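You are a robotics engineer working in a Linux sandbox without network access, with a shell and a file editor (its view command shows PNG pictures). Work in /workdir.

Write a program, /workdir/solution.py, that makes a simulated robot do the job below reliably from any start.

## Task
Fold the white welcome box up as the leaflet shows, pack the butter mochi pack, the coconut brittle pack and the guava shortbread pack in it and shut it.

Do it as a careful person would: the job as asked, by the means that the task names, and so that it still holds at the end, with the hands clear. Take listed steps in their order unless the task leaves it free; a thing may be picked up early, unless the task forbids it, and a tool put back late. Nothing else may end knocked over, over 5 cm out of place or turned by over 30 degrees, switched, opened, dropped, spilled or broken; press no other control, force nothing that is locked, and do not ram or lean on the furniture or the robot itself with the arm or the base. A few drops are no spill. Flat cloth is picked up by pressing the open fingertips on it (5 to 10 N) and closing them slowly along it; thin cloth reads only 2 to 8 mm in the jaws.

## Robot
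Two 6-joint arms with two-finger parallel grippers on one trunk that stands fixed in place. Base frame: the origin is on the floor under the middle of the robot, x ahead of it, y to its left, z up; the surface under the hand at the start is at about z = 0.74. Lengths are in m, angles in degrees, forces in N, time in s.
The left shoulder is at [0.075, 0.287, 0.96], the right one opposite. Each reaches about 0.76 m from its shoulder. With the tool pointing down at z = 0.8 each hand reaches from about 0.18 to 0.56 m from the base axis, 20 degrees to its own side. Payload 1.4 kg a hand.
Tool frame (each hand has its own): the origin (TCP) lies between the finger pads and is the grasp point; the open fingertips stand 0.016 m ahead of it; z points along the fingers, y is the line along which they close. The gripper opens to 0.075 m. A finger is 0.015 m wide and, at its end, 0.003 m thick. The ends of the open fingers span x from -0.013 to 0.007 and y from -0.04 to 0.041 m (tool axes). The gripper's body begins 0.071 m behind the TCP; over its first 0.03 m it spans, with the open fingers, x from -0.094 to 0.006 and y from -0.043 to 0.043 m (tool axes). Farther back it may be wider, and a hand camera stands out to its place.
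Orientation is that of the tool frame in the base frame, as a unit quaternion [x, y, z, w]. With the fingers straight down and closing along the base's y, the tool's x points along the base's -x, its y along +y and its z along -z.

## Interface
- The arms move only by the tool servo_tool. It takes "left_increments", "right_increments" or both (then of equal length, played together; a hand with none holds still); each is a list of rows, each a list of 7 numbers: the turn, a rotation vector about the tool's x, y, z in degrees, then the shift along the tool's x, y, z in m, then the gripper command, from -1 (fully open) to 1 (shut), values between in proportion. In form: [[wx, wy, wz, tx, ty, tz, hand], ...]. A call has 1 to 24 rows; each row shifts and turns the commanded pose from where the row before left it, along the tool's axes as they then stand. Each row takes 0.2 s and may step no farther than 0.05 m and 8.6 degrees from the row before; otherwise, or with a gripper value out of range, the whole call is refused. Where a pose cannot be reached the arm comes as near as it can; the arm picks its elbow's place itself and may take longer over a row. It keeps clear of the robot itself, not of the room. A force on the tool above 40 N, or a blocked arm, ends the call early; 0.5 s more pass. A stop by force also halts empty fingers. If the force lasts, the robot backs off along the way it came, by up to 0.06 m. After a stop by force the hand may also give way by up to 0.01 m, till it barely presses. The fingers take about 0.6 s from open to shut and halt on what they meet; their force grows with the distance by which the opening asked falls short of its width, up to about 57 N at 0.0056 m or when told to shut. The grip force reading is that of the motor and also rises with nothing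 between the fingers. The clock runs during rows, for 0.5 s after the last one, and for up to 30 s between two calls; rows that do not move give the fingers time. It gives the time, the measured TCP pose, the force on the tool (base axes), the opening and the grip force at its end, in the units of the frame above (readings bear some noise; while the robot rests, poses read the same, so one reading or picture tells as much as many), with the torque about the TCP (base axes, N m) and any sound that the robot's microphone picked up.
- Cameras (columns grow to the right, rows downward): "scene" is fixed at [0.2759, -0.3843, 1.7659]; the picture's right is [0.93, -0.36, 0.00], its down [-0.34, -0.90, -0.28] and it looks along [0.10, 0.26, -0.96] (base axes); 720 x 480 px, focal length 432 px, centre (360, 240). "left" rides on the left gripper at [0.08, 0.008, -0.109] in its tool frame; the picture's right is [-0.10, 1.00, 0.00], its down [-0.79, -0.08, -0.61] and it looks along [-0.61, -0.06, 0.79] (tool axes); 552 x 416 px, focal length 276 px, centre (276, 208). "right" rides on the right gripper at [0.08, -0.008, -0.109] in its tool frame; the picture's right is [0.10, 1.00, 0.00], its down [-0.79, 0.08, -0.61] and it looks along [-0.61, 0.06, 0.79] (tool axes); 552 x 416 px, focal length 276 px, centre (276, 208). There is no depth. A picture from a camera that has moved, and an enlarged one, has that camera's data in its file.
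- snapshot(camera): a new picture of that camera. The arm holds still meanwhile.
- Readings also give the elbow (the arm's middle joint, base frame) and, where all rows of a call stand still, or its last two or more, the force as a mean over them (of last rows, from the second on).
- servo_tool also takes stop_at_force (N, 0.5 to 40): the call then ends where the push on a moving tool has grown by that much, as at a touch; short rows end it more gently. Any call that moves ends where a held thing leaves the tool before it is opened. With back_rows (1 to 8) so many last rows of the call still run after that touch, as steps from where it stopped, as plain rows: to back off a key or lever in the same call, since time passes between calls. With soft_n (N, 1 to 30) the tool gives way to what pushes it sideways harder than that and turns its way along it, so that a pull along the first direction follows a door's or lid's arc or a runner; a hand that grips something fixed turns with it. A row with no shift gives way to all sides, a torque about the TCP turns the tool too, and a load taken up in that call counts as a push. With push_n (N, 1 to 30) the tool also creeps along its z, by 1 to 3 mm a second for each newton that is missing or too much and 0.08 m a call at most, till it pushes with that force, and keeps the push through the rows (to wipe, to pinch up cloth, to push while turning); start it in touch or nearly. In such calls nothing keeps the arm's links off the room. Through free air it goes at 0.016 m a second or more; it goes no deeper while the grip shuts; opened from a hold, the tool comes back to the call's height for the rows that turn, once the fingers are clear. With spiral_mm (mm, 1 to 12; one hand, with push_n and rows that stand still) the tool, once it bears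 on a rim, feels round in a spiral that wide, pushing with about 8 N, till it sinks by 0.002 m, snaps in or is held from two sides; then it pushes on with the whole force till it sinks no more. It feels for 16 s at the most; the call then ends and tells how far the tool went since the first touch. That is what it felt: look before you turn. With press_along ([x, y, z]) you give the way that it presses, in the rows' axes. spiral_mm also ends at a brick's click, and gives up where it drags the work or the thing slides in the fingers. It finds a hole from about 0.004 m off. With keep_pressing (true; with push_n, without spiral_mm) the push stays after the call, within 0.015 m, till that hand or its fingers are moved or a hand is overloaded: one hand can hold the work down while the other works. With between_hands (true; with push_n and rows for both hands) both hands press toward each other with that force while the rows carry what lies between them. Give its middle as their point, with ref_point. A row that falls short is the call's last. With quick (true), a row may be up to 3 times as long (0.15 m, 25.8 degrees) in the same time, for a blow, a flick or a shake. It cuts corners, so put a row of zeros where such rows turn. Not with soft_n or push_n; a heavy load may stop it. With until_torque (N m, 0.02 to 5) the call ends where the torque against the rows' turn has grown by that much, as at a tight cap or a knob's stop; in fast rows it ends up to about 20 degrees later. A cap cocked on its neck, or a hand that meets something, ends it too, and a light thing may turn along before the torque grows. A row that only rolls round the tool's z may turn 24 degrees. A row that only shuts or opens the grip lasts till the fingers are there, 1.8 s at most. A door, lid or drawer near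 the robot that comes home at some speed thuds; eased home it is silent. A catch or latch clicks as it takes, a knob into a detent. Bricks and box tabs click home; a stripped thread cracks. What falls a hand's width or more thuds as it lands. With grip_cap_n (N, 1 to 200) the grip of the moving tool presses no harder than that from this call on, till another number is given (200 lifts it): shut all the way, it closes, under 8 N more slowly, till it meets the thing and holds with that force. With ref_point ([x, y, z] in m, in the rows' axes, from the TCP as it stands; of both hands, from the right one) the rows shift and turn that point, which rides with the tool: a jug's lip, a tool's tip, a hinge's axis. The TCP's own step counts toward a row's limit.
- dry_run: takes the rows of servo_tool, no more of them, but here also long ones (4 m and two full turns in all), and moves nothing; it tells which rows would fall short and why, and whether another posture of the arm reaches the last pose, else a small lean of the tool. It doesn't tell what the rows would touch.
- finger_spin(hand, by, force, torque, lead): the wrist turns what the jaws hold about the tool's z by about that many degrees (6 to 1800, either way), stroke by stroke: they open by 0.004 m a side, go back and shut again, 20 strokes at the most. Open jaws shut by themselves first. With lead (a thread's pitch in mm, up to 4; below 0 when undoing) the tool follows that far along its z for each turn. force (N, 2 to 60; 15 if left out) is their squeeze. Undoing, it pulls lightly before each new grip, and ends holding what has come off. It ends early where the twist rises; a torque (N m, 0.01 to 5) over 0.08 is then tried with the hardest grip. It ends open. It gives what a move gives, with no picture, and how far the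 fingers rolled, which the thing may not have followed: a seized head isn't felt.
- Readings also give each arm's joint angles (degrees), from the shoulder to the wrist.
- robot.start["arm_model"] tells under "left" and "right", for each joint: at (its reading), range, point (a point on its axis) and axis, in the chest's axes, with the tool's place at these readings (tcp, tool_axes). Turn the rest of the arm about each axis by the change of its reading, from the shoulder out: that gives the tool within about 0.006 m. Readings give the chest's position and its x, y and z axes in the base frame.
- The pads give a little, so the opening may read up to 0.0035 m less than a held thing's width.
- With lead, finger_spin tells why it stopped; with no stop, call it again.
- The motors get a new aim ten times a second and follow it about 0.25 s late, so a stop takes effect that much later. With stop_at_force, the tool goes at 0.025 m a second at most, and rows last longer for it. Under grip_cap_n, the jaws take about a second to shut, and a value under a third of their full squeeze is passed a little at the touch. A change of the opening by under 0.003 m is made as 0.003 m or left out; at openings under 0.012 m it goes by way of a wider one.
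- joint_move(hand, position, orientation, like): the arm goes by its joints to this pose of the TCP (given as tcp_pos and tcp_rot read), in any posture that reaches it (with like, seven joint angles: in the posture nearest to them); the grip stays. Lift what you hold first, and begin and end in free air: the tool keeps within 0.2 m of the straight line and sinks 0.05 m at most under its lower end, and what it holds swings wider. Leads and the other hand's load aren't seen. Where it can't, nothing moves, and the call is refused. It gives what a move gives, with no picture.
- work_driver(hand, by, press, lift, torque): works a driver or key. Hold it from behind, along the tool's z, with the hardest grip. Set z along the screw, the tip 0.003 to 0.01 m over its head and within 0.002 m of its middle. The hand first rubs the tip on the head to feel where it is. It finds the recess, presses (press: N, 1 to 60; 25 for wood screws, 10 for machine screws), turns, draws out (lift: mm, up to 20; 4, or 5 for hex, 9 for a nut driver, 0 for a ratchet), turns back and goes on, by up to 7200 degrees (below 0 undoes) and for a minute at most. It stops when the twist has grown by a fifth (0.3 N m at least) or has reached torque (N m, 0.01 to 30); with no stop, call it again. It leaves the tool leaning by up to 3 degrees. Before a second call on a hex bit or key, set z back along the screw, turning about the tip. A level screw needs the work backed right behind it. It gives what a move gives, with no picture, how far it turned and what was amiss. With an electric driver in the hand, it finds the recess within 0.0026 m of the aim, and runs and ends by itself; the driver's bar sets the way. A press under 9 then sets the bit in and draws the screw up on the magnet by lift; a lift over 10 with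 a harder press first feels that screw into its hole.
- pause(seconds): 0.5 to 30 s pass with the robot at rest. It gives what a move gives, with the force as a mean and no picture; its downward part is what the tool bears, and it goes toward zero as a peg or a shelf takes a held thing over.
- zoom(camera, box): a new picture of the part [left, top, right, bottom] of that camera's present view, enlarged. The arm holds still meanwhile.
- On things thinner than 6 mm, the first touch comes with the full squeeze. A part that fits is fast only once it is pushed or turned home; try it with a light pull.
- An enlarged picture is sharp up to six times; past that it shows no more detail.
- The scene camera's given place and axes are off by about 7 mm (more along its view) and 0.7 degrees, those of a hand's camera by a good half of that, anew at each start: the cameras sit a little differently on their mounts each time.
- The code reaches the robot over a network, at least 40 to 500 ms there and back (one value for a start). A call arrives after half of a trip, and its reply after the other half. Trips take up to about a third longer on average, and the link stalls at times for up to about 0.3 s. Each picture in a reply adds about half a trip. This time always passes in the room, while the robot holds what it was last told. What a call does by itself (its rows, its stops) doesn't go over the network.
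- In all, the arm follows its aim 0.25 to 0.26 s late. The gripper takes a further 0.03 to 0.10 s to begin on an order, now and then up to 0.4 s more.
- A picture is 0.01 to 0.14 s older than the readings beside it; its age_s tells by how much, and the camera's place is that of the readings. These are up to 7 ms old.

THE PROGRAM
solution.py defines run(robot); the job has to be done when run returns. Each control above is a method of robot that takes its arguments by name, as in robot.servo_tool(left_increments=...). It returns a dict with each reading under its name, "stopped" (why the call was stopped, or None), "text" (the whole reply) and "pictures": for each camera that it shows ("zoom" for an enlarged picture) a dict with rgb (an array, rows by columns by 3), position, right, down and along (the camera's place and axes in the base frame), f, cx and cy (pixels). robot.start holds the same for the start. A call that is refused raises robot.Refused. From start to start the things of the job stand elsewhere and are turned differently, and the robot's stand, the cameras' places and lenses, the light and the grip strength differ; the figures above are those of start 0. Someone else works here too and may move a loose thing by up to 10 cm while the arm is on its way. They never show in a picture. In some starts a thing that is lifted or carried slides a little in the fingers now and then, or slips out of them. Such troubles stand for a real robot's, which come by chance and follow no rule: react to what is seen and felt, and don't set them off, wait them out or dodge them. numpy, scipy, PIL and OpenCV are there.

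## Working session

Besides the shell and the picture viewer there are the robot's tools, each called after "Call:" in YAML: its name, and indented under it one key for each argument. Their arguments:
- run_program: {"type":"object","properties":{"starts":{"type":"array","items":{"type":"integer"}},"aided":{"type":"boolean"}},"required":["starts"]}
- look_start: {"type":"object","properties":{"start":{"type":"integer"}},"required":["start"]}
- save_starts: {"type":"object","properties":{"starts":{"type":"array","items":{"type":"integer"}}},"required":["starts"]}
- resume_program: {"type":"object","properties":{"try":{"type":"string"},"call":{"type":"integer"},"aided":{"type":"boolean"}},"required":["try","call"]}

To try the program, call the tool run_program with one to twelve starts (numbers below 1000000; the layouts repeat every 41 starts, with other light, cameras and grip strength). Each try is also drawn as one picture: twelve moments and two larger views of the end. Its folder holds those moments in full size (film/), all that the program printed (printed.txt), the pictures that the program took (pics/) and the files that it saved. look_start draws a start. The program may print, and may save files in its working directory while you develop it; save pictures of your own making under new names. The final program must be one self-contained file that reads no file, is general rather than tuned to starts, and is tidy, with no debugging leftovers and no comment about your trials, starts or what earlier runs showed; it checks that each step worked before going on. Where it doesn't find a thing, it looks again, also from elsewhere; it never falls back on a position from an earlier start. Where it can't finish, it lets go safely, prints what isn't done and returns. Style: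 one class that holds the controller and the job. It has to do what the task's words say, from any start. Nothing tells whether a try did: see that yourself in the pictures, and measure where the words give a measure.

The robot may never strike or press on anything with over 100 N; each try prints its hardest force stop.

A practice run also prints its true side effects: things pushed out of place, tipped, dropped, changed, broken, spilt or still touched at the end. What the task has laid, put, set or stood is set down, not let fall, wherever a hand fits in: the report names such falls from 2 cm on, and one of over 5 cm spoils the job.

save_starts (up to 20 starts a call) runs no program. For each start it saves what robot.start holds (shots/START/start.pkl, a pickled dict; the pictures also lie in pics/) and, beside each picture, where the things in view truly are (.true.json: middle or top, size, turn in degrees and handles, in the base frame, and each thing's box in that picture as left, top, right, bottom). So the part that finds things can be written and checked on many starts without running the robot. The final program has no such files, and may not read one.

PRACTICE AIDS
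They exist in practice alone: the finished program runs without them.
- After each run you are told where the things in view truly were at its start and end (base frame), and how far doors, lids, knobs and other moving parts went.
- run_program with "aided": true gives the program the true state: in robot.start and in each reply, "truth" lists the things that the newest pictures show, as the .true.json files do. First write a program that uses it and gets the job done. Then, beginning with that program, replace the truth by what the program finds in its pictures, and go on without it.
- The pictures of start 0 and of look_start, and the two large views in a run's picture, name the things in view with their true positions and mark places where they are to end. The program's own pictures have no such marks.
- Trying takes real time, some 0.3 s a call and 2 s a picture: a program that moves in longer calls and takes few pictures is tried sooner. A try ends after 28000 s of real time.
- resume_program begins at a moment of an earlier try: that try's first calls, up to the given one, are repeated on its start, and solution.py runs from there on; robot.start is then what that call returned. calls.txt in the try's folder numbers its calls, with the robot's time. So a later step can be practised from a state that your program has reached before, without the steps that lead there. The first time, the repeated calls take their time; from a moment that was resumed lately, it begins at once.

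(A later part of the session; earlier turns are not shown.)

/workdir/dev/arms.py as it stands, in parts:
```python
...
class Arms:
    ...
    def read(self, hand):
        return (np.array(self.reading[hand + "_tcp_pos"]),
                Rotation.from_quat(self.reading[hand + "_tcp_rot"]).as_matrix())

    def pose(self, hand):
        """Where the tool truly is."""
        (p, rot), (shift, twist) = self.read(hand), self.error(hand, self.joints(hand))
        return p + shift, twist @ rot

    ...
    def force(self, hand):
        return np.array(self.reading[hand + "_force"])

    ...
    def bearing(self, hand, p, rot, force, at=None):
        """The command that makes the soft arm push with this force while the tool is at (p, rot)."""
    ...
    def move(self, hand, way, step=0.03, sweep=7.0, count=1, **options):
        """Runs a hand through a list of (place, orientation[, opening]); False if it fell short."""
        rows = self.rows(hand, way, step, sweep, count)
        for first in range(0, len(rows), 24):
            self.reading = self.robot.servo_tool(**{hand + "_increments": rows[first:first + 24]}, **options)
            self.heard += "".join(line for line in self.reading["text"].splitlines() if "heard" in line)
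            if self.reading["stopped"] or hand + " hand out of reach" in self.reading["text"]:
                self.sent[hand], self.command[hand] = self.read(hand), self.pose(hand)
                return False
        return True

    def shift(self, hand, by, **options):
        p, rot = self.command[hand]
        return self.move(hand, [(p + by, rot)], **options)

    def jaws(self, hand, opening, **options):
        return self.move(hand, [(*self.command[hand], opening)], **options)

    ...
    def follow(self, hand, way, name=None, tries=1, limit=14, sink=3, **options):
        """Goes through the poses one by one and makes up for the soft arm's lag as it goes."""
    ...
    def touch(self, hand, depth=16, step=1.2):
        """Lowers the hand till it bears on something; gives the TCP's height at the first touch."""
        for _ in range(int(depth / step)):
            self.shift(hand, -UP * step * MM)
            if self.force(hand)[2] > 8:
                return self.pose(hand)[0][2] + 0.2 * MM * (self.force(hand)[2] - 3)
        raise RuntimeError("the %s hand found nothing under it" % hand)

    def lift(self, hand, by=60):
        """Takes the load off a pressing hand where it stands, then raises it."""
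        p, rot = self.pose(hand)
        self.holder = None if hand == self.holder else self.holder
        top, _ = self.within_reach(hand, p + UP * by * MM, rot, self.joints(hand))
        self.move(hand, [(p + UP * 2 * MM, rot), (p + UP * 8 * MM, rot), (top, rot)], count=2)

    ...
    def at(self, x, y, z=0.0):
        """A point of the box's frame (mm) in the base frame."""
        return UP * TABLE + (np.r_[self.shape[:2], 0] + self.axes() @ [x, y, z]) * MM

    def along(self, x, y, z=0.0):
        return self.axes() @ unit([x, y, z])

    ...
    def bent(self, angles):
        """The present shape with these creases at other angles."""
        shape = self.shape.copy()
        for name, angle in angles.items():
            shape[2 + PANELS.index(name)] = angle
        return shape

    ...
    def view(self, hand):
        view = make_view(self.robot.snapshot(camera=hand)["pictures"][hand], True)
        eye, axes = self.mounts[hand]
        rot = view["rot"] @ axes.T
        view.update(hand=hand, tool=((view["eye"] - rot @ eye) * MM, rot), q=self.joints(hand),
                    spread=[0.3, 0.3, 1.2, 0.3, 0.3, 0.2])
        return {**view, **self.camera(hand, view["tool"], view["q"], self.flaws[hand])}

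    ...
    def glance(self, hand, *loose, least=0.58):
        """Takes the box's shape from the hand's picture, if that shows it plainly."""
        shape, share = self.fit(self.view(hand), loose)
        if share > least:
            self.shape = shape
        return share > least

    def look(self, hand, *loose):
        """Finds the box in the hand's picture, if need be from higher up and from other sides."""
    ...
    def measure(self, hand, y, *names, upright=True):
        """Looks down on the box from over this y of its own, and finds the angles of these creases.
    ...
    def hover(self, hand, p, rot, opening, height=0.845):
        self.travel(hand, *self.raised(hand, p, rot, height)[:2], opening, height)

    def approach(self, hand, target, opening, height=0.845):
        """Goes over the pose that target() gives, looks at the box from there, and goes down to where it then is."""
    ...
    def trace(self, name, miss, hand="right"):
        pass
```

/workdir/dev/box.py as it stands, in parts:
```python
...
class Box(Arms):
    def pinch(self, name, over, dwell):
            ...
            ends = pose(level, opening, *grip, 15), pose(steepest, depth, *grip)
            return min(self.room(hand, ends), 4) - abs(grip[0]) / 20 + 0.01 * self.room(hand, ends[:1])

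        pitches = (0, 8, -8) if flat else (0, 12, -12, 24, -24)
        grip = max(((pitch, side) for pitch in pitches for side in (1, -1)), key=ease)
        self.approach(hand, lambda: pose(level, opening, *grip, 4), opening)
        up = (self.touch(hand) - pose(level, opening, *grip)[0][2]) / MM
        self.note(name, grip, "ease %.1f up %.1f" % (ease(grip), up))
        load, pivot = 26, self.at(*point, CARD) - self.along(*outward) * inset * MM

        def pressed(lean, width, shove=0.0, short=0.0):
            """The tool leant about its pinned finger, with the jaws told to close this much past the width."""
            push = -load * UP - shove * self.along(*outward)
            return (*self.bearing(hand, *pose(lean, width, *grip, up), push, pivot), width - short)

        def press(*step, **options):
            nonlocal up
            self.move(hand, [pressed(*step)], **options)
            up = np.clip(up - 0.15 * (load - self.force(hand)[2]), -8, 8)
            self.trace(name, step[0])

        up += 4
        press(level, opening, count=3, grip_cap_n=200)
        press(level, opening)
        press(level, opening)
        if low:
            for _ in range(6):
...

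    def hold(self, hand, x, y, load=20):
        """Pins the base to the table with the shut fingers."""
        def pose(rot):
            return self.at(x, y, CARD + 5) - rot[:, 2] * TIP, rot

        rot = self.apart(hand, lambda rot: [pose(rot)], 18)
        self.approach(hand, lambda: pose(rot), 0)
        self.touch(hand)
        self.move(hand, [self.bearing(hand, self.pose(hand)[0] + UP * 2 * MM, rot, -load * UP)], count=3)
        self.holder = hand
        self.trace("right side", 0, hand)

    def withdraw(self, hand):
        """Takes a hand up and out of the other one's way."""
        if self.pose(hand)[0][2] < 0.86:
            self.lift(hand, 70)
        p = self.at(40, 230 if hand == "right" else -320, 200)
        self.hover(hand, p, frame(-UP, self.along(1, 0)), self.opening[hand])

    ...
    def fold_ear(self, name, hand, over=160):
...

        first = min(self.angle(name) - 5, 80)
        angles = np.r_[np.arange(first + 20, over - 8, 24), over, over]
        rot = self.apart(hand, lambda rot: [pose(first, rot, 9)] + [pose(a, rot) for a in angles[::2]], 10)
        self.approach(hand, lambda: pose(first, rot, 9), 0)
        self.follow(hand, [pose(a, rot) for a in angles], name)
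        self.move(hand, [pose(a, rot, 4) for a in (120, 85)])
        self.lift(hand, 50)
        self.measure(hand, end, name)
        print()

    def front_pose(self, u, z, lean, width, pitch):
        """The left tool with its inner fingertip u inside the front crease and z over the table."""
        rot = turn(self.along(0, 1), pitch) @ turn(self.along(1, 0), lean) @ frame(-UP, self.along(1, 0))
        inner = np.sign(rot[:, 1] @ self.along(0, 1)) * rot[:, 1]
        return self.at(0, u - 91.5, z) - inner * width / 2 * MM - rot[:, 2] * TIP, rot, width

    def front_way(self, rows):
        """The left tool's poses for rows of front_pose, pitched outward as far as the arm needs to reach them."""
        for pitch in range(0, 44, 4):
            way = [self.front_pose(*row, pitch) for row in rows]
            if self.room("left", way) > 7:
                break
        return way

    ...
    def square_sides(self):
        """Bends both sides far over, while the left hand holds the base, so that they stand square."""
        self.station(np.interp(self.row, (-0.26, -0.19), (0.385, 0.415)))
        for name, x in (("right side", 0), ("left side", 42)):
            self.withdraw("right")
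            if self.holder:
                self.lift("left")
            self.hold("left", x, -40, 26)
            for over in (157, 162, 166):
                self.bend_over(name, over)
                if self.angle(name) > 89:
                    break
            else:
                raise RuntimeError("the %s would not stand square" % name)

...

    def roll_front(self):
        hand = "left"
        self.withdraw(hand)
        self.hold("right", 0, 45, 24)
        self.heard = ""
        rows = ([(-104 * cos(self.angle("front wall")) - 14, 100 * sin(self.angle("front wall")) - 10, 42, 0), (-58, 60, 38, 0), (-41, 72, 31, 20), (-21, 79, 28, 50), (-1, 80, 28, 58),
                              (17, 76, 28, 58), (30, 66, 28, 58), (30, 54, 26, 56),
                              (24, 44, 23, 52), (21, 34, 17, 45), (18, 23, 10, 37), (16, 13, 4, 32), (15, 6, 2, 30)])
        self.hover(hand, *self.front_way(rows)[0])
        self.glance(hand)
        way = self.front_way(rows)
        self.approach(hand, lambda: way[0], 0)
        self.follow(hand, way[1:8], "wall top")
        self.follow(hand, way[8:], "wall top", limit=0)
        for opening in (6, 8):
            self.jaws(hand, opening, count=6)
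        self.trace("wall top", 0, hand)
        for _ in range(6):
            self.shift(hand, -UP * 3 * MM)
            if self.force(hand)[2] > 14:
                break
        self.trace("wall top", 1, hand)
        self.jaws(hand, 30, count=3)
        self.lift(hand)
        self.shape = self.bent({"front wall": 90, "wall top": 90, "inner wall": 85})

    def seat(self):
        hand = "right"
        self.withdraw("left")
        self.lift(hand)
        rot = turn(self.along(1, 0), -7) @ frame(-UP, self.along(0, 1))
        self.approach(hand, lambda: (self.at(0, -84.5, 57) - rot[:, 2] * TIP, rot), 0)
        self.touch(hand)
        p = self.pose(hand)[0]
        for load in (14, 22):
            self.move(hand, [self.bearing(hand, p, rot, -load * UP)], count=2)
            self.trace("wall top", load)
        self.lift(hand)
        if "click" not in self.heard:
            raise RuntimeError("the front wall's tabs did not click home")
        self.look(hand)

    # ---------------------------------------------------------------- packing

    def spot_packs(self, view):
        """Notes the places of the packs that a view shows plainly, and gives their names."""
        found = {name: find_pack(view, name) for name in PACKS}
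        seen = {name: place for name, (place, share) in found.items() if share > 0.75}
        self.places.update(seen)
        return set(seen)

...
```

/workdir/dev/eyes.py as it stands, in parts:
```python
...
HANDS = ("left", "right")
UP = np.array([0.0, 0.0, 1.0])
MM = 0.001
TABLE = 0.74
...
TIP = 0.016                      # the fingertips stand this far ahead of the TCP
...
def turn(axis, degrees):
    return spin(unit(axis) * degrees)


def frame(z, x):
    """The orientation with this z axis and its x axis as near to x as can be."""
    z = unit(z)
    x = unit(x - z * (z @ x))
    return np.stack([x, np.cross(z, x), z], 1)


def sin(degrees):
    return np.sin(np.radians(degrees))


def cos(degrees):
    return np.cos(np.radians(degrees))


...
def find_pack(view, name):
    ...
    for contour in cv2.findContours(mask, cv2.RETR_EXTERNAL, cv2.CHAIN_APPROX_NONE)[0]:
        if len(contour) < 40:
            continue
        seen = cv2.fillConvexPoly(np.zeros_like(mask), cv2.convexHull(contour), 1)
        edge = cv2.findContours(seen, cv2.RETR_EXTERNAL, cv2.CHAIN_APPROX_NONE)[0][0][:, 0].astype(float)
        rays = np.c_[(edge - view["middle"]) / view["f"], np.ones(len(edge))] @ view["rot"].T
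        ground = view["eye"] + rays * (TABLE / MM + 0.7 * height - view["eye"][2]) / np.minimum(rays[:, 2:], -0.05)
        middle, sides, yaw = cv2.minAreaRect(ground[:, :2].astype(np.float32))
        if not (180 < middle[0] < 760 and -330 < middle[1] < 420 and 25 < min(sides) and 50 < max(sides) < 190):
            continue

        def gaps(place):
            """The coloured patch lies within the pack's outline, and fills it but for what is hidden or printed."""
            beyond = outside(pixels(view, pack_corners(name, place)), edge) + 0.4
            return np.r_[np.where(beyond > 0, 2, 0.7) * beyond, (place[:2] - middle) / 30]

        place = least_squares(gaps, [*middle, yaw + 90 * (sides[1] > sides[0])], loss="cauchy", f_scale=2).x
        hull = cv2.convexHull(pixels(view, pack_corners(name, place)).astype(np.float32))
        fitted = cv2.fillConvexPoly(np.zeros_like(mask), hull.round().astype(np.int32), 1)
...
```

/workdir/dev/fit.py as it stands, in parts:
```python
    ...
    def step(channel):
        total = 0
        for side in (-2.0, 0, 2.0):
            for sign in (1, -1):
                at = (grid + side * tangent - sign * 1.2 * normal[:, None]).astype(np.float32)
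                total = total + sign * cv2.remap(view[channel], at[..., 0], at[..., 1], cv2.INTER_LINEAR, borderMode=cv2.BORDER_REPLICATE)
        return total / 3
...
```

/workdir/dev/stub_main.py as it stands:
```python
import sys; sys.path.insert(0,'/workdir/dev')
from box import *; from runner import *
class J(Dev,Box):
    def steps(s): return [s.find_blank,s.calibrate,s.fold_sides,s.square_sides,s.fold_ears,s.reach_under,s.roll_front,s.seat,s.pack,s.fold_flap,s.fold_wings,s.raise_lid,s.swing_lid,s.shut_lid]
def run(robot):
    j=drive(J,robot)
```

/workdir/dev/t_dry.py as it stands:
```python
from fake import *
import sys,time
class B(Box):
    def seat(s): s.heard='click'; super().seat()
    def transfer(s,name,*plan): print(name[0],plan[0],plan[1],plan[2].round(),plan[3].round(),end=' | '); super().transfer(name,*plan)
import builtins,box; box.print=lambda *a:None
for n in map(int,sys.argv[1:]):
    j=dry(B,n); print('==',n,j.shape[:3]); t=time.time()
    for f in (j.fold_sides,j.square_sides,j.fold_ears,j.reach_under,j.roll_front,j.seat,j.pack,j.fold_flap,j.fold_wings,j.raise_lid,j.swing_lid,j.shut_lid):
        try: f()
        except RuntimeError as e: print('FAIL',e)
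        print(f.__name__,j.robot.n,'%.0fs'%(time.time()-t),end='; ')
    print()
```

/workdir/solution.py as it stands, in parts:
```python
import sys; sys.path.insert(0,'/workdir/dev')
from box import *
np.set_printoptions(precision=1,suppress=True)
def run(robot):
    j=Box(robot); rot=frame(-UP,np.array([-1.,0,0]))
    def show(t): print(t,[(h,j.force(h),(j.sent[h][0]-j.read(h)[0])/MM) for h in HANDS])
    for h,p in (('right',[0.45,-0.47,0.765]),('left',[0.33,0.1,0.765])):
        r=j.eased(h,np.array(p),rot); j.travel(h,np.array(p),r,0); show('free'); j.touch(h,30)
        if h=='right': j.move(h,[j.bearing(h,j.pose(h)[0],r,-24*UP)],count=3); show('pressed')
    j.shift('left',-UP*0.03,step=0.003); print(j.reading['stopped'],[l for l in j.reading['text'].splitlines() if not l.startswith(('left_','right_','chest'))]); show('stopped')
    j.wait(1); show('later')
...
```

Call:
run_program:
  starts: [0]
  aided: true

```text
start 0: the program ran to its end; ended at 45 s after 36 calls; force stops 1, the hardest at 45 N; side effects: none; picture: runs/089_start0/film.png
truly, at the start (base frame, m): white welcome box middle [0.503, -0.211, 0.741], turned 170.0 degrees; butter mochi pack middle [0.438, 0.161, 0.751], turned 90.0 degrees; white welcome box inside top [0.503, -0.213, 0.743], turned 170.0 degrees; coconut brittle pack middle [0.566, 0.03, 0.749], turned -109.0 degrees; guava shortbread pack middle [0.418, 0.014, 0.75], turned 0.0 degrees; white welcome box right side middle [0.394, -0.192, 0.741], turned to 0.0 degrees (shut 90.0, open 0.0); white welcome box right back ear middle [0.374, -0.306, 0.741], turned to 0.0 degrees (shut 90.0, open 0.0); white welcome box right front ear middle [0.414, -0.076, 0.741], turned to -0.0 degrees (shut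 90.0, open 0.0); white welcome box back wall middle [0.483, -0.325, 0.741], turned to -0.0 degrees (shut 90.0, open 0.0); white welcome box right lid wing middle [0.364, -0.42, 0.741], turned to 0.0 degrees (shut 90.0, open 0.0); white welcome box front wall middle [0.523, -0.097, 0.741], turned to -0.0 degrees (shut 90.0, open 0.0); white welcome box wall top middle [0.527, -0.07, 0.741], turned to -0.0 degrees (shut 90.0, open 0.0); white welcome box inner wall middle [0.532, -0.043, 0.741], turned to 0.0 degrees (shut 90.0, open 0.0); white welcome box lid middle [0.464, -0.434, 0.741], turned to 0.0 degrees (shut 90.0, open 0.0); white welcome box left side middle [0.612, -0.23, 0.741], turned to 0.0 degrees (shut 90.0, open 0.0); white welcome box left back ear middle [0.592, -0.343, 0.741], turned to 0.0 degrees (shut 90.0, open 0.0)
truly, at the end (base frame, m): white welcome box middle [0.503, -0.211, 0.742], turned 170.0 degrees; butter mochi pack middle [0.438, 0.161, 0.751], turned 90.0 degrees; white welcome box inside top [0.502, -0.213, 0.743], turned 170.0 degrees; coconut brittle pack middle [0.566, 0.03, 0.749], turned -109.0 degrees; guava shortbread pack middle [0.418, 0.014, 0.75], turned 0.0 degrees; white welcome box lid middle [0.464, -0.434, 0.741], turned to 0.0 degrees (shut 90.0, open 0.0); white welcome box lid flap middle [0.446, -0.538, 0.742], turned to 0.1 degrees (shut 90.0, open 0.0); white welcome box right lid wing middle [0.364, -0.42, 0.742], turned to 0.0 degrees (shut 90.0, open 0.0); white welcome box left lid wing middle [0.563, -0.454, 0.742], turned to 0.0 degrees (shut 90.0, open 0.0); white welcome box back wall middle [0.483, -0.325, 0.742], turned to -0.0 degrees (shut 90.0, open 0.0); white welcome box right back ear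 middle [0.374, -0.306, 0.742], turned to -0.0 degrees (shut 90.0, open 0.0); white welcome box left back ear middle [0.592, -0.343, 0.742], turned to -0.0 degrees (shut 90.0, open 0.0); white welcome box right front ear middle [0.414, -0.076, 0.742], turned to 0.0 degrees (shut 90.0, open 0.0); white welcome box inner wall middle [0.532, -0.043, 0.741], turned to 0.0 degrees (shut 90.0, open 0.0); red syrup bottle middle [0.61, -0.665, 0.803], turned -94.0 degrees; white welcome box wall top middle [0.527, -0.07, 0.741], turned to 0.0 degrees (shut 90.0, open 0.0)
truly, parts that move: white welcome box right side turns from 90 (shut) to 0 (open) degrees: 0 at the start, 0 to 0 on the way, 0 at the end; white welcome box right back ear turns from 90 (shut) to 0 (open) degrees: 0 at the start, 0 to 0 on the way, -0 at the end; white welcome box right front ear turns from 90 (shut) to 0 (open) degrees: -0 at the start, -0 to -0 on the way, 0 at the end; white welcome box back wall turns from 90 (shut) to 0 (open) degrees: -0 at the start, -0 to -0 on the way, -0 at the end; white welcome box right lid wing turns from 90 (shut) to 0 (open) degrees: 0 at the start, 0 to 0 on the way, 0 at the end; white welcome box front wall turns from 90 (shut) to 0 (open) degrees: -0 at the start, -0 to -0 on the way, -0 at the end; white welcome box wall top turns from 90 (shut) to 0 (open) degrees: -0 at the start, -0 to -0 on the way, 0 at the end; white welcome box inner wall turns from 90 (shut) to 0 (open) degrees: 0 at the start, 0 to 0 on the way, 0 at the end
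free [('left', array([-0.4,  0.8, -0.3]), array([0., 0., 0.])), ('right', array([-3.8,  0.7,  0.9]), array([-0.6, -0.4, -1.1]))]
pressed [('left', array([-1.1,  0.2, -0.7]), array([-0.1,  0. , -0.1])), ('right', array([-0.3,  0. , 26.9]), array([  1. ,   2.4, -16.2]))]
free [('left', array([0.8, 0.5, 2.4]), array([-0.8,  0.3, -0.6])), ('right', array([ 1.5, -0.8, 27.2]), array([  1.1,   2.4, -16.1]))]
stopped in row 8 (left hand): the force on the tool passed its limit at 45 N (the readings are from after the stop); the commanded pose is now the measured one ['t: 40.1', "left joints allow a turn about the tool's z of: [160.0, -80.0]", 'stops so far: 1, the hardest at 45 N', 'stopped in row 8 (left hand): the force on the tool passed its limit at 45 N (the readings are from after the stop); the commanded pose is now the measured one']
stopped [('left', array([ 1.6,  1.5, 16.3]), array([0., 0., 0.])), ('right', array([ 4. , -2.4,  7.7]), array([ -1.2,   4.4, -20.6]))]
later [('left', array([ 0.9,  2.4, 16.6]), array([-0.1,  0. ,  0.1])), ('right', array([ 3.8, -1.9,  8.1]), array([ -1.3,   4.4, -20.6]))]
lifted [('left', array([ 1.3,  1.8, 16.7]), array([ 0. , -0.1,  0. ])), ('right', array([ 0.2, -0.7, -1.6]), array([  0.2,   1.2, -15.3]))]
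```

```bash
cd /workdir/dev; cp stub_main.py ../solution.py; python - <<'E'
s=open('arms.py').read()
s=s.replace('''                self.sent[hand], self.command[hand] = self.read(hand), self.pose(hand)
                return False
        return True
''','''                self.regain(hand)
                return False
        return True

    def regain(self, stopped):
        """A call that ends early leaves the hands commanded to where they are: one that held the box presses again."""
        for hand in HANDS:
            if hand == stopped or self.force(hand)[2] < 14:
                self.sent[hand], self.command[hand] = self.read(hand), self.pose(hand)
                if hand == self.holder != stopped:
                    self.bear_down(hand)

    def bear_down(self, hand):
        """Holds the box down with a hand that touches it."""
        self.holder = None
        p, rot = self.pose(hand)[0], self.command[hand][1]
        self.move(hand, [self.bearing(hand, p + UP * 2 * MM, rot, -23 * UP)], count=3)
        self.holder = hand
''')
open('arms.py','w').write(s)

s=open('eyes.py').read()
s=s.replace('''        if not (180 < middle[0] < 760 and -330 < middle[1] < 420 and 25 < min(sides) and 50 < max(sides) < 190):
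            continue
''','''        aslant = np.linalg.norm(middle - view["eye"][:2]) > 1.5 * (view["eye"][2] - TABLE / MM)
        if aslant or not (180 < middle[0] < 730 and -420 < middle[1] < 400 and 25 < min(sides) and 50 < max(sides) < 190):
            continue
''')
open('eyes.py','w').write(s)

s=open('box.py').read()
s=s.replace("def hold(self, hand, x, y, load=20):","def hold(self, hand, x, y):")
s=s.replace('''        self.move(hand, [self.bearing(hand, self.pose(hand)[0] + UP * 2 * MM, rot, -load * UP)], count=3)
        self.holder = hand
''','''        self.bear_down(hand)
''')
s=s.replace('self.hold("left", x, -40, 26)','self.hold("left", x, -40)').replace('self.hold("right", 0, 45, 24)','self.hold("right", 0, 45)')
s=s.replace("self.measure(hand, end, name)","self.measure(hand, 1.7 * end, name, upright=False)")
s=s.replace('''        def press(*step, **options):
            nonlocal up
            self.move(hand, [pressed(*step)], **options)
            up = np.clip(up - 0.15 * (load - self.force(hand)[2]), -8, 8)
            self.trace(name, step[0])

        up += 4
        press(level, opening, count=3, grip_cap_n=200)
        press(level, opening)
        press(level, opening)
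''','''        def press(*step, gain=0.15, **options):
            nonlocal up
            self.move(hand, [pressed(*step)], **options)
            up = np.clip(up - gain * (load - self.force(hand)[2]), -8, 12)
            self.trace(name, step[0])

        up += 7
        for count in (3, 1, 1):
            press(level, opening, gain=0.3, count=count, grip_cap_n=200)
''')
s=s.replace("load, pivot = 26,","load, pivot = 25,")
s=s.replace('''        return self.at(0, u - 91.5, z) - inner''','''        return self.at(0, u - 91.5, z) - inner''')
old=s[s.index("    def roll_front("):s.index("    # ---------------------------------------------------------------- packing")]
new='''    def roll_front(self):
        """Stands the front wall up and rolls the inner wall over the ears, then clamps the two and draws it down."""
        hand, angle = "left", self.angle("front wall")
        self.withdraw(hand)
        self.hold("right", 0, 45)
        self.heard = ""
        rows = [(-104 * cos(angle) - 14, 100 * sin(angle) - 10, 42, 0), (-58, 60, 38, 0), (-41, 72, 31, 20),
                (-21, 79, 28, 50), (-1, 80, 28, 58), (17, 76, 28, 58), (30, 66, 28, 58), (30, 54, 26, 56),
                (24, 44, 23, 52), (21, 34, 17, 45), (18, 25, 10, 37), (16, 19, 4, 32), (15, 17, 2, 30)]
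        self.hover(hand, *self.front_way(rows)[0])
        self.glance(hand)
        way = self.front_way(rows)
        self.approach(hand, lambda: way[0], 0)
        self.follow(hand, way[1:8], "wall top")
        self.follow(hand, way[8:], "wall top", limit=0)
        for opening in (6, 8.5):
            self.jaws(hand, opening, count=6)
        top = self.pose(hand)[0][2]
        self.trace("wall top", 0, hand)
        for _ in range(10):
            self.shift(hand, -UP * 2.5 * MM)
            self.trace("wall top", (top - self.pose(hand)[0][2]) / MM, hand)
            if "click" in self.heard or self.force(hand)[2] > 24 or self.pose(hand)[0][2] < top - 7 * MM:
                break
        self.move(hand, [(self.pose(hand)[0] - UP * 2 * MM, self.command[hand][1])])
        self.jaws(hand, 30, count=3)
        self.lift(hand)
        self.shape = self.bent({"front wall": 90, "wall top": 85, "inner wall": 92, "right side": 90, "left side": 90,
                                "right front ear": 90, "left front ear": 90})

    def seat(self):
        """Presses the wall top down, so that the tabs go right home."""
        hand = "right"
        self.withdraw("left")
        self.lift(hand)
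        rot = turn(self.along(1, 0), -7) @ frame(-UP, self.along(0, 1))
        self.approach(hand, lambda: (self.at(0, -84.5, 57) - rot[:, 2] * TIP, rot), 0)
        self.touch(hand)
        p = self.pose(hand)[0]
        for load in (14, 22):
            self.move(hand, [self.bearing(hand, p, rot, -load * UP)], count=2)
            self.trace("wall top", load)
        self.lift(hand)
        if "click" not in self.heard:
            raise RuntimeError("the front wall's tabs did not click home")
        self.shape = self.bent({"wall top": 93, "inner wall": 86})
        self.look(hand)

'''
s=s.replace(old,new)
s=s.replace('''        self.withdraw("right")

    def reach_under''','''        self.withdraw("right")
        self.shape = self.bent({side: min(self.angle(side), 87) for side in ("right side", "left side")})

    def reach_under''')
open('box.py','w').write(s)
E
timeout 280 python t_dry.py 6 2>&1 | cut -c1-200 | head -4
```

```text
== 6 [ 404. -141.  162.]
fold_sides 124 1s; square_sides 194 2s; fold_ears 274 3s; reach_under 295 3s; roll_front 329 3s; !! left call 330 row 3 of 7 margin -0.3 [41. 78. 14. 87. 88. 41.] [ 0.4 -0.   0.8] ['lift', 'withdraw',
seat 341 3s; b right [0, 0, 0] [291. 138. -79.] [ 433. -106. -180.] | c left [0, 0, 0] [516. 181. 101.] [430.   9. 180.] | c right [0, 0, 0] [430.   9. 180.] [ 433. -155.  180.] | g left [0, 0, 0] [40
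```

Call:
run_program:
  starts: [5,6,2,0]
  aided: true

```text
start 5: the program ran to its end; ended at 935 s after 691 calls; force stops 1, the hardest at 40 N; side effects: none; picture: runs/090_start5/film.png
truly, at the start (base frame, m): white welcome box middle [0.519, -0.19, 0.741], turned 170.0 degrees; butter mochi pack middle [0.431, 0.134, 0.751], turned 91.0 degrees; white welcome box inside top [0.519, -0.191, 0.743], turned 170.0 degrees; coconut brittle pack middle [0.577, 0.183, 0.749], turned -99.0 degrees; guava shortbread pack middle [0.583, 0.083, 0.75], turned -98.0 degrees; white welcome box right side middle [0.41, -0.171, 0.741], turned to 0.0 degrees (shut 90.0, open 0.0); white welcome box right front ear middle [0.43, -0.056, 0.741], turned to -0.0 degrees (shut 90.0, open 0.0); white welcome box inner wall middle [0.547, -0.022, 0.741], turned to 0.0 degrees (shut 90.0, open 0.0); white welcome box right back ear middle [0.391, -0.285, 0.741], turned to 0.0 degrees (shut 90.0, open 0.0); white welcome box wall top middle [0.543, -0.049, 0.741], turned to -0.0 degrees (shut 90.0, open 0.0); white welcome box front wall middle [0.538, -0.076, 0.741], turned to -0.0 degrees (shut 90.0, open 0.0); white welcome box back wall middle [0.5, -0.304, 0.741], turned to -0.0 degrees (shut 90.0, open 0.0); white welcome box right lid wing middle [0.382, -0.399, 0.741], turned to 0.0 degrees (shut 90.0, open 0.0); white welcome box left front ear middle [0.648, -0.092, 0.741], turned to -0.0 degrees (shut 90.0, open 0.0)
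truly, at the end (base frame, m): white welcome box middle [0.385, -0.19, 0.742], turned 177.0 degrees; butter mochi pack middle [0.431, 0.134, 0.751], turned 91.0 degrees; white welcome box inside top [0.385, -0.192, 0.743], turned 177.0 degrees; coconut brittle pack middle [0.577, 0.183, 0.749], turned -99.0 degrees; guava shortbread pack middle [0.583, 0.083, 0.75], turned -98.0 degrees; white welcome box inner wall middle [0.391, -0.092, 0.793], turned to 64.5 degrees (shut 90.0, open 0.0); white welcome box wall top middle [0.392, -0.069, 0.783], turned to 45.9 degrees (shut 90.0, open 0.0); white welcome box front wall middle [0.391, -0.084, 0.76], turned to 51.3 degrees (shut 90.0, open 0.0); white welcome box right front ear middle [0.334, -0.098, 0.765], turned to 88.4 degrees (shut 90.0, open 0.0); white welcome box left front ear middle [0.447, -0.104, 0.765], turned to 87.7 degrees (shut 90.0, open 0.0); white welcome box right side middle [0.299, -0.185, 0.766], turned to 91.4 degrees (shut 90.0, open 0.0); white welcome box left side middle [0.471, -0.195, 0.766], turned to 90.5 degrees (shut 90.0, open 0.0); white welcome box right back ear middle [0.321, -0.277, 0.765], turned to 84.7 degrees (shut 90.0, open 0.0); white welcome box left back ear middle [0.439, -0.284, 0.765], turned to 84.3 degrees (shut 90.0, open 0.0); white welcome box back wall middle [0.378, -0.306, 0.742], turned to -0.0 degrees (shut 90.0, open 0.0); white welcome box lid middle [0.372, -0.416, 0.741], turned to 0.0 degrees (shut 90.0, open 0.0)
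truly, parts that move: white welcome box right side turns from 90 (shut) to 0 (open) degrees: 0 at the start, 0 to 159.3 on the way, 91.4 at the end; white welcome box right front ear turns from 90 (shut) to 0 (open) degrees: -0 at the start, -73.3 to 157.4 on the way, 88.4 at the end; white welcome box inner wall turns from 90 (shut) to 0 (open) degrees: 0 at the start, 0 to 108.9 on the way, 64.5 at the end; white welcome box right back ear turns from 90 (shut) to 0 (open) degrees: 0 at the start, -73.3 to 160.6 on the way, 84.7 at the end; white welcome box wall top turns from 90 (shut) to 0 (open) degrees: -0 at the start, -0.1 to 97.4 on the way, 45.9 at the end; white welcome box front wall turns from 90 (shut) to 0 (open) degrees: -0 at the start, -0.4 to 91 on the way, 51.3 at the end; white welcome box back wall turns from 90 (shut) to 0 (open) degrees: -0 at the start, -0.5 to 8.1 on the way, -0 at the end; white welcome box right lid wing turns from 90 (shut) to 0 (open) degrees: 0 at the start, 0 to 0 on the way, 0 at the end
find_blank@4 calibrate@41 fold_sides@382 square_sides@486 fold_ears@590 reach_under@619 roll_front@668 FAIL the front wall's tabs did not click home
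 [691] t935 [0.385, -0.19] 177.0  fw=51 iw=64 lbe=84 lfe=88 ls=90 rbe=85 rfe=88 rs=91 wt=46

start 6: the program ran to its end; ended at 857 s after 611 calls; force stops 2, the hardest at 44 N; side effects: none; picture: runs/090_start6/film.png
truly, at the start (base frame, m): white welcome box middle [0.404, -0.141, 0.741], turned 162.0 degrees; butter mochi pack middle [0.291, 0.138, 0.751], turned -169.0 degrees; white welcome box inside top [0.403, -0.143, 0.743], turned 162.0 degrees; coconut brittle pack middle [0.516, 0.181, 0.749], turned 11.0 degrees; guava shortbread pack middle [0.406, 0.194, 0.75], turned 109.0 degrees; white welcome box right side middle [0.298, -0.108, 0.741], turned to 0.0 degrees (shut 90.0, open 0.0); white welcome box right back ear middle [0.263, -0.217, 0.741], turned to 0.0 degrees (shut 90.0, open 0.0); white welcome box right front ear middle [0.334, 0.004, 0.741], turned to -0.0 degrees (shut 90.0, open 0.0); white welcome box back wall middle [0.368, -0.252, 0.741], turned to -0.0 degrees (shut 90.0, open 0.0); white welcome box front wall middle [0.439, -0.031, 0.741], turned to -0.0 degrees (shut 90.0, open 0.0); white welcome box inner wall middle [0.455, 0.021, 0.741], turned to 0.0 degrees (shut 90.0, open 0.0); white welcome box wall top middle [0.447, -0.005, 0.741], turned to -0.0 degrees (shut 90.0, open 0.0); white welcome box left side middle [0.509, -0.175, 0.741], turned to 0.0 degrees (shut 90.0, open 0.0); white welcome box right lid wing middle [0.238, -0.329, 0.741], turned to 0.0 degrees (shut 90.0, open 0.0); white welcome box left back ear middle [0.474, -0.285, 0.741], turned to 0.0 degrees (shut 90.0, open 0.0); white welcome box lid middle [0.335, -0.357, 0.741], turned to 0.0 degrees (shut 90.0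, open 0.0)
truly, at the end (base frame, m): white welcome box middle [0.403, -0.13, 0.742], turned -179.0 degrees; butter mochi pack middle [0.291, 0.138, 0.751], turned -169.0 degrees; white welcome box inside top [0.403, -0.132, 0.743], turned -179.0 degrees; coconut brittle pack middle [0.516, 0.181, 0.749], turned 11.0 degrees; guava shortbread pack middle [0.406, 0.194, 0.75], turned 109.0 degrees; white welcome box inner wall middle [0.401, -0.029, 0.795], turned to 48.6 degrees (shut 90.0, open 0.0); white welcome box wall top middle [0.401, -0.008, 0.781], turned to 54.9 degrees (shut 90.0, open 0.0); white welcome box front wall middle [0.401, -0.023, 0.76], turned to 48.4 degrees (shut 90.0, open 0.0); white welcome box right front ear middle [0.344, -0.042, 0.765], turned to 87.6 degrees (shut 90.0, open 0.0); white welcome box left front ear middle [0.458, -0.04, 0.765], turned to 87.5 degrees (shut 90.0, open 0.0); white welcome box right side middle [0.317, -0.132, 0.766], turned to 90.5 degrees (shut 90.0, open 0.0); white welcome box left side middle [0.489, -0.129, 0.766], turned to 90.5 degrees (shut 90.0, open 0.0); white welcome box right back ear middle [0.345, -0.224, 0.765], turned to 81.5 degrees (shut 90.0, open 0.0); white welcome box left back ear middle [0.465, -0.224, 0.765], turned to 74.9 degrees (shut 90.0, open 0.0); white welcome box back wall middle [0.405, -0.246, 0.741], turned to -0.0 degrees (shut 90.0, open 0.0); white welcome box leaflet middle [0.704, 0.076, 0.873], turned -90.0 degrees
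truly, parts that move: white welcome box right side turns from 90 (shut) to 0 (open) degrees: 0 at the start, 0 to 161.7 on the way, 90.5 at the end; white welcome box right back ear turns from 90 (shut) to 0 (open) degrees: 0 at the start, -78.9 to 156.1 on the way, 81.5 at the end; white welcome box right front ear turns from 90 (shut) to 0 (open) degrees: -0 at the start, -78.9 to 153.1 on the way, 87.6 at the end; white welcome box back wall turns from 90 (shut) to 0 (open) degrees: -0 at the start, -1.4 to 8.6 on the way, -0 at the end; white welcome box front wall turns from 90 (shut) to 0 (open) degrees: -0 at the start, -0 to 91 on the way, 48.4 at the end; white welcome box inner wall turns from 90 (shut) to 0 (open) degrees: 0 at the start, 0 to 89.9 on the way, 48.6 at the end; white welcome box wall top turns from 90 (shut) to 0 (open) degrees: -0 at the start, -0 to 97.6 on the way, 54.9 at the end; white welcome box left side turns from 90 (shut) to 0 (open) degrees: 0 at the start, 0 to 161.3 on the way, 90.5 at the end
find_blank@4 calibrate@40 fold_sides@270 square_sides@400 fold_ears@506 reach_under@535 roll_front@587 FAIL the front wall's tabs did not click home
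 [611] t856 [0.403, -0.13] -179.0  fw=48 iw=49 lbe=75 lfe=88 ls=90 rbe=82 rfe=88 rs=90 wt=55

start 2: the program ran to its end; ended at 1036 s after 597 calls; force stops 0; side effects: none; picture: runs/090_start2/film.png
truly, at the start (base frame, m): white welcome box middle [0.478, -0.1, 0.741], turned 169.0 degrees; butter mochi pack middle [0.445, 0.218, 0.751], turned -91.0 degrees; white welcome box inside top [0.478, -0.102, 0.743], turned 169.0 degrees; coconut brittle pack middle [0.611, 0.229, 0.749], turned -109.0 degrees; guava shortbread pack middle [0.529, 0.146, 0.75], turned -87.0 degrees; white welcome box right side middle [0.369, -0.078, 0.741], turned to 0.0 degrees (shut 90.0, open 0.0); white welcome box right back ear middle [0.347, -0.191, 0.741], turned to 0.0 degrees (shut 90.0, open 0.0); white welcome box right front ear middle [0.392, 0.037, 0.741], turned to -0.0 degrees (shut 90.0, open 0.0); white welcome box back wall middle [0.455, -0.213, 0.741], turned to -0.0 degrees (shut 90.0, open 0.0); white welcome box front wall middle [0.501, 0.014, 0.741], turned to -0.0 degrees (shut 90.0, open 0.0); white welcome box right lid wing middle [0.334, -0.305, 0.741], turned to 0.0 degrees (shut 90.0, open 0.0); white welcome box wall top middle [0.506, 0.041, 0.741], turned to -0.0 degrees (shut 90.0, open 0.0); white welcome box inner wall middle [0.511, 0.067, 0.741], turned to 0.0 degrees (shut 90.0, open 0.0); white welcome box lid middle [0.434, -0.322, 0.741], turned to 0.0 degrees (shut 90.0, open 0.0); white welcome box left side middle [0.587, -0.121, 0.741], turned to 0.0 degrees (shut 90.0, open 0.0); white welcome box left back ear middle [0.564, -0.234, 0.741], turned to 0.0 degrees (shut 90.0, open 0.0)
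truly, at the end (base frame, m): white welcome box middle [0.405, -0.112, 0.742], turned 179.0 degrees; butter mochi pack middle [0.445, 0.218, 0.751], turned -91.0 degrees; white welcome box inside top [0.405, -0.114, 0.743], turned 179.0 degrees; coconut brittle pack middle [0.611, 0.229, 0.749], turned -109.0 degrees; guava shortbread pack middle [0.529, 0.146, 0.75], turned -87.0 degrees; white welcome box inner wall middle [0.407, -0.013, 0.795], turned to 49.0 degrees (shut 90.0, open 0.0); white welcome box wall top middle [0.408, 0.009, 0.782], turned to 56.2 degrees (shut 90.0, open 0.0); white welcome box front wall middle [0.408, -0.005, 0.76], turned to 50.1 degrees (shut 90.0, open 0.0); white welcome box right front ear middle [0.35, -0.021, 0.765], turned to 87.6 degrees (shut 90.0, open 0.0); white welcome box left front ear middle [0.464, -0.024, 0.765], turned to 87.6 degrees (shut 90.0, open 0.0); white welcome box right side middle [0.319, -0.11, 0.766], turned to 90.5 degrees (shut 90.0, open 0.0); white welcome box left side middle [0.491, -0.114, 0.766], turned to 90.5 degrees (shut 90.0, open 0.0); white welcome box right back ear middle [0.343, -0.201, 0.765], turned to 84.2 degrees (shut 90.0, open 0.0); white welcome box left back ear middle [0.462, -0.205, 0.765], turned to 83.7 degrees (shut 90.0, open 0.0); white welcome box back wall middle [0.402, -0.228, 0.742], turned to 0.0 degrees (shut 90.0, open 0.0); white welcome box lid middle [0.399, -0.338, 0.742], turned to -0.0 degrees (shut 90.0, open 0.0)
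truly, parts that move: white welcome box right side turns from 90 (shut) to 0 (open) degrees: 0 at the start, 0 to 160.1 on the way, 90.5 at the end; white welcome box right back ear turns from 90 (shut) to 0 (open) degrees: 0 at the start, -76.1 to 157.2 on the way, 84.2 at the end; white welcome box right front ear turns from 90 (shut) to 0 (open) degrees: -0 at the start, -76.1 to 156.3 on the way, 87.6 at the end; white welcome box back wall turns from 90 (shut) to 0 (open) degrees: -0 at the start, -0.4 to 6.2 on the way, 0 at the end; white welcome box front wall turns from 90 (shut) to 0 (open) degrees: -0 at the start, -0 to 91 on the way, 50.1 at the end; white welcome box right lid wing turns from 90 (shut) to 0 (open) degrees: 0 at the start, 0 to 0 on the way, 0 at the end; white welcome box wall top turns from 90 (shut) to 0 (open) degrees: -0 at the start, -0 to 98 on the way, 56.2 at the end; white welcome box inner wall turns from 90 (shut) to 0 (open) degrees: 0 at the start, 0 to 87.4 on the way, 49 at the end
find_blank@4 calibrate@41 fold_sides@291 square_sides@393 fold_ears@496 reach_under@525 roll_front@576 FAIL the front wall's tabs did not click home
 [597] t1036 [0.405, -0.112] 179.0  fw=50 iw=49 lbe=84 lfe=88 ls=90 rbe=84 rfe=88 rs=90 wt=56

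start 0: the program ran to its end; ended at 1953 s after 1189 calls; force stops 2, the hardest at 48 N; side effects: none; picture: runs/090_start0/film.png
truly, at the start (base frame, m): white welcome box middle [0.503, -0.211, 0.741], turned 170.0 degrees; butter mochi pack middle [0.438, 0.161, 0.751], turned 90.0 degrees; white welcome box inside top [0.503, -0.213, 0.743], turned 170.0 degrees; coconut brittle pack middle [0.566, 0.03, 0.749], turned -109.0 degrees; guava shortbread pack middle [0.418, 0.014, 0.75], turned 0.0 degrees; white welcome box right side middle [0.394, -0.192, 0.741], turned to 0.0 degrees (shut 90.0, open 0.0); white welcome box right back ear middle [0.374, -0.306, 0.741], turned to 0.0 degrees (shut 90.0, open 0.0); white welcome box right front ear middle [0.414, -0.076, 0.741], turned to -0.0 degrees (shut 90.0, open 0.0); white welcome box back wall middle [0.483, -0.325, 0.741], turned to -0.0 degrees (shut 90.0, open 0.0); white welcome box right lid wing middle [0.364, -0.42, 0.741], turned to 0.0 degrees (shut 90.0, open 0.0); white welcome box front wall middle [0.523, -0.097, 0.741], turned to -0.0 degrees (shut 90.0, open 0.0); white welcome box wall top middle [0.527, -0.07, 0.741], turned to -0.0 degrees (shut 90.0, open 0.0); white welcome box inner wall middle [0.532, -0.043, 0.741], turned to 0.0 degrees (shut 90.0, open 0.0); white welcome box lid middle [0.464, -0.434, 0.741], turned to 0.0 degrees (shut 90.0, open 0.0); white welcome box left side middle [0.612, -0.23, 0.741], turned to 0.0 degrees (shut 90.0, open 0.0); white welcome box left back ear middle [0.592, -0.343, 0.741], turned to 0.0 degrees (shut 90.0, open 0.0)
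truly, at the end (base frame, m): white welcome box middle [0.44, -0.104, 0.741], turned 178.0 degrees; butter mochi pack middle [0.448, -0.059, 0.754], turned 88.0 degrees; white welcome box inside top [0.44, -0.106, 0.743], turned 178.0 degrees; coconut brittle pack middle [0.444, -0.108, 0.752], turned -92.0 degrees; guava shortbread pack middle [0.44, -0.158, 0.753], turned -92.0 degrees; white welcome box wall top middle [0.443, -0.016, 0.79], turned to 87.7 degrees (shut 90.0, open 0.0); white welcome box inner wall middle [0.443, -0.02, 0.766], turned to 91.4 degrees (shut 90.0, open 0.0); white welcome box front wall middle [0.443, -0.012, 0.766], turned to 89.4 degrees (shut 90.0, open 0.0); white welcome box left side middle [0.527, -0.107, 0.766], turned to 89.4 degrees (shut 90.0, open 0.0); white welcome box right lid wing middle [0.348, -0.247, 0.865], turned to 74.7 degrees (shut 90.0, open 0.0); white welcome box lid flap middle [0.433, -0.286, 0.946], turned to 74.1 degrees (shut 90.0, open 0.0); white welcome box left lid wing middle [0.517, -0.252, 0.865], turned to 90.5 degrees (shut 90.0, open 0.0); white welcome box right side middle [0.353, -0.101, 0.766], turned to 89.0 degrees (shut 90.0, open 0.0); white welcome box lid middle [0.434, -0.265, 0.854], turned to 20.9 degrees (shut 90.0, open 0.0); white welcome box left back ear middle [0.496, -0.196, 0.766], turned to 86.0 degrees (shut 90.0, open 0.0); white welcome box right back ear middle [0.377, -0.192, 0.766], turned to 85.6 degrees (shut 90.0, open 0.0)
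truly, parts that move: white welcome box right side turns from 90 (shut) to 0 (open) degrees: 0 at the start, 0 to 160.4 on the way, 89 at the end; white welcome box right back ear turns from 90 (shut) to 0 (open) degrees: 0 at the start, -77.2 to 158.6 on the way, 85.6 at the end; white welcome box right front ear turns from 90 (shut) to 0 (open) degrees: -0 at the start, -77.3 to 152.1 on the way, 89.6 at the end; white welcome box back wall turns from 90 (shut) to 0 (open) degrees: -0 at the start, -0.3 to 90.9 on the way, 54.6 at the end; white welcome box right lid wing turns from 90 (shut) to 0 (open) degrees: 0 at the start, 0 to 133.5 on the way, 74.7 at the end; white welcome box front wall turns from 90 (shut) to 0 (open) degrees: -0 at the start, -0 to 90.9 on the way, 89.4 at the end; white welcome box wall top turns from 90 (shut) to 0 (open) degrees: -0 at the start, -0 to 98.1 on the way, 87.7 at the end; white welcome box inner wall turns from 90 (shut) to 0 (open) degrees: 0 at the start, 0 to 110.3 on the way, 91.4 at the end
find_blank@4 calibrate@40 fold_sides@382 square_sides@467 fold_ears@568 reach_under@597 roll_front@644 seat@666 pack@832 fold_flap@902 fold_wings@1108 raise_lid@1142 swing_lid@1157 shut_lid@1189
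 [1189] t1953 [0.44, -0.104] 178.0  bw=55 fw=89 iw=91 lbe=86 lfe=90 llw=90 ls=89 l=21 lf=74 rbe=86 rfe=90 rlw=75 rs=89 wt=88
```

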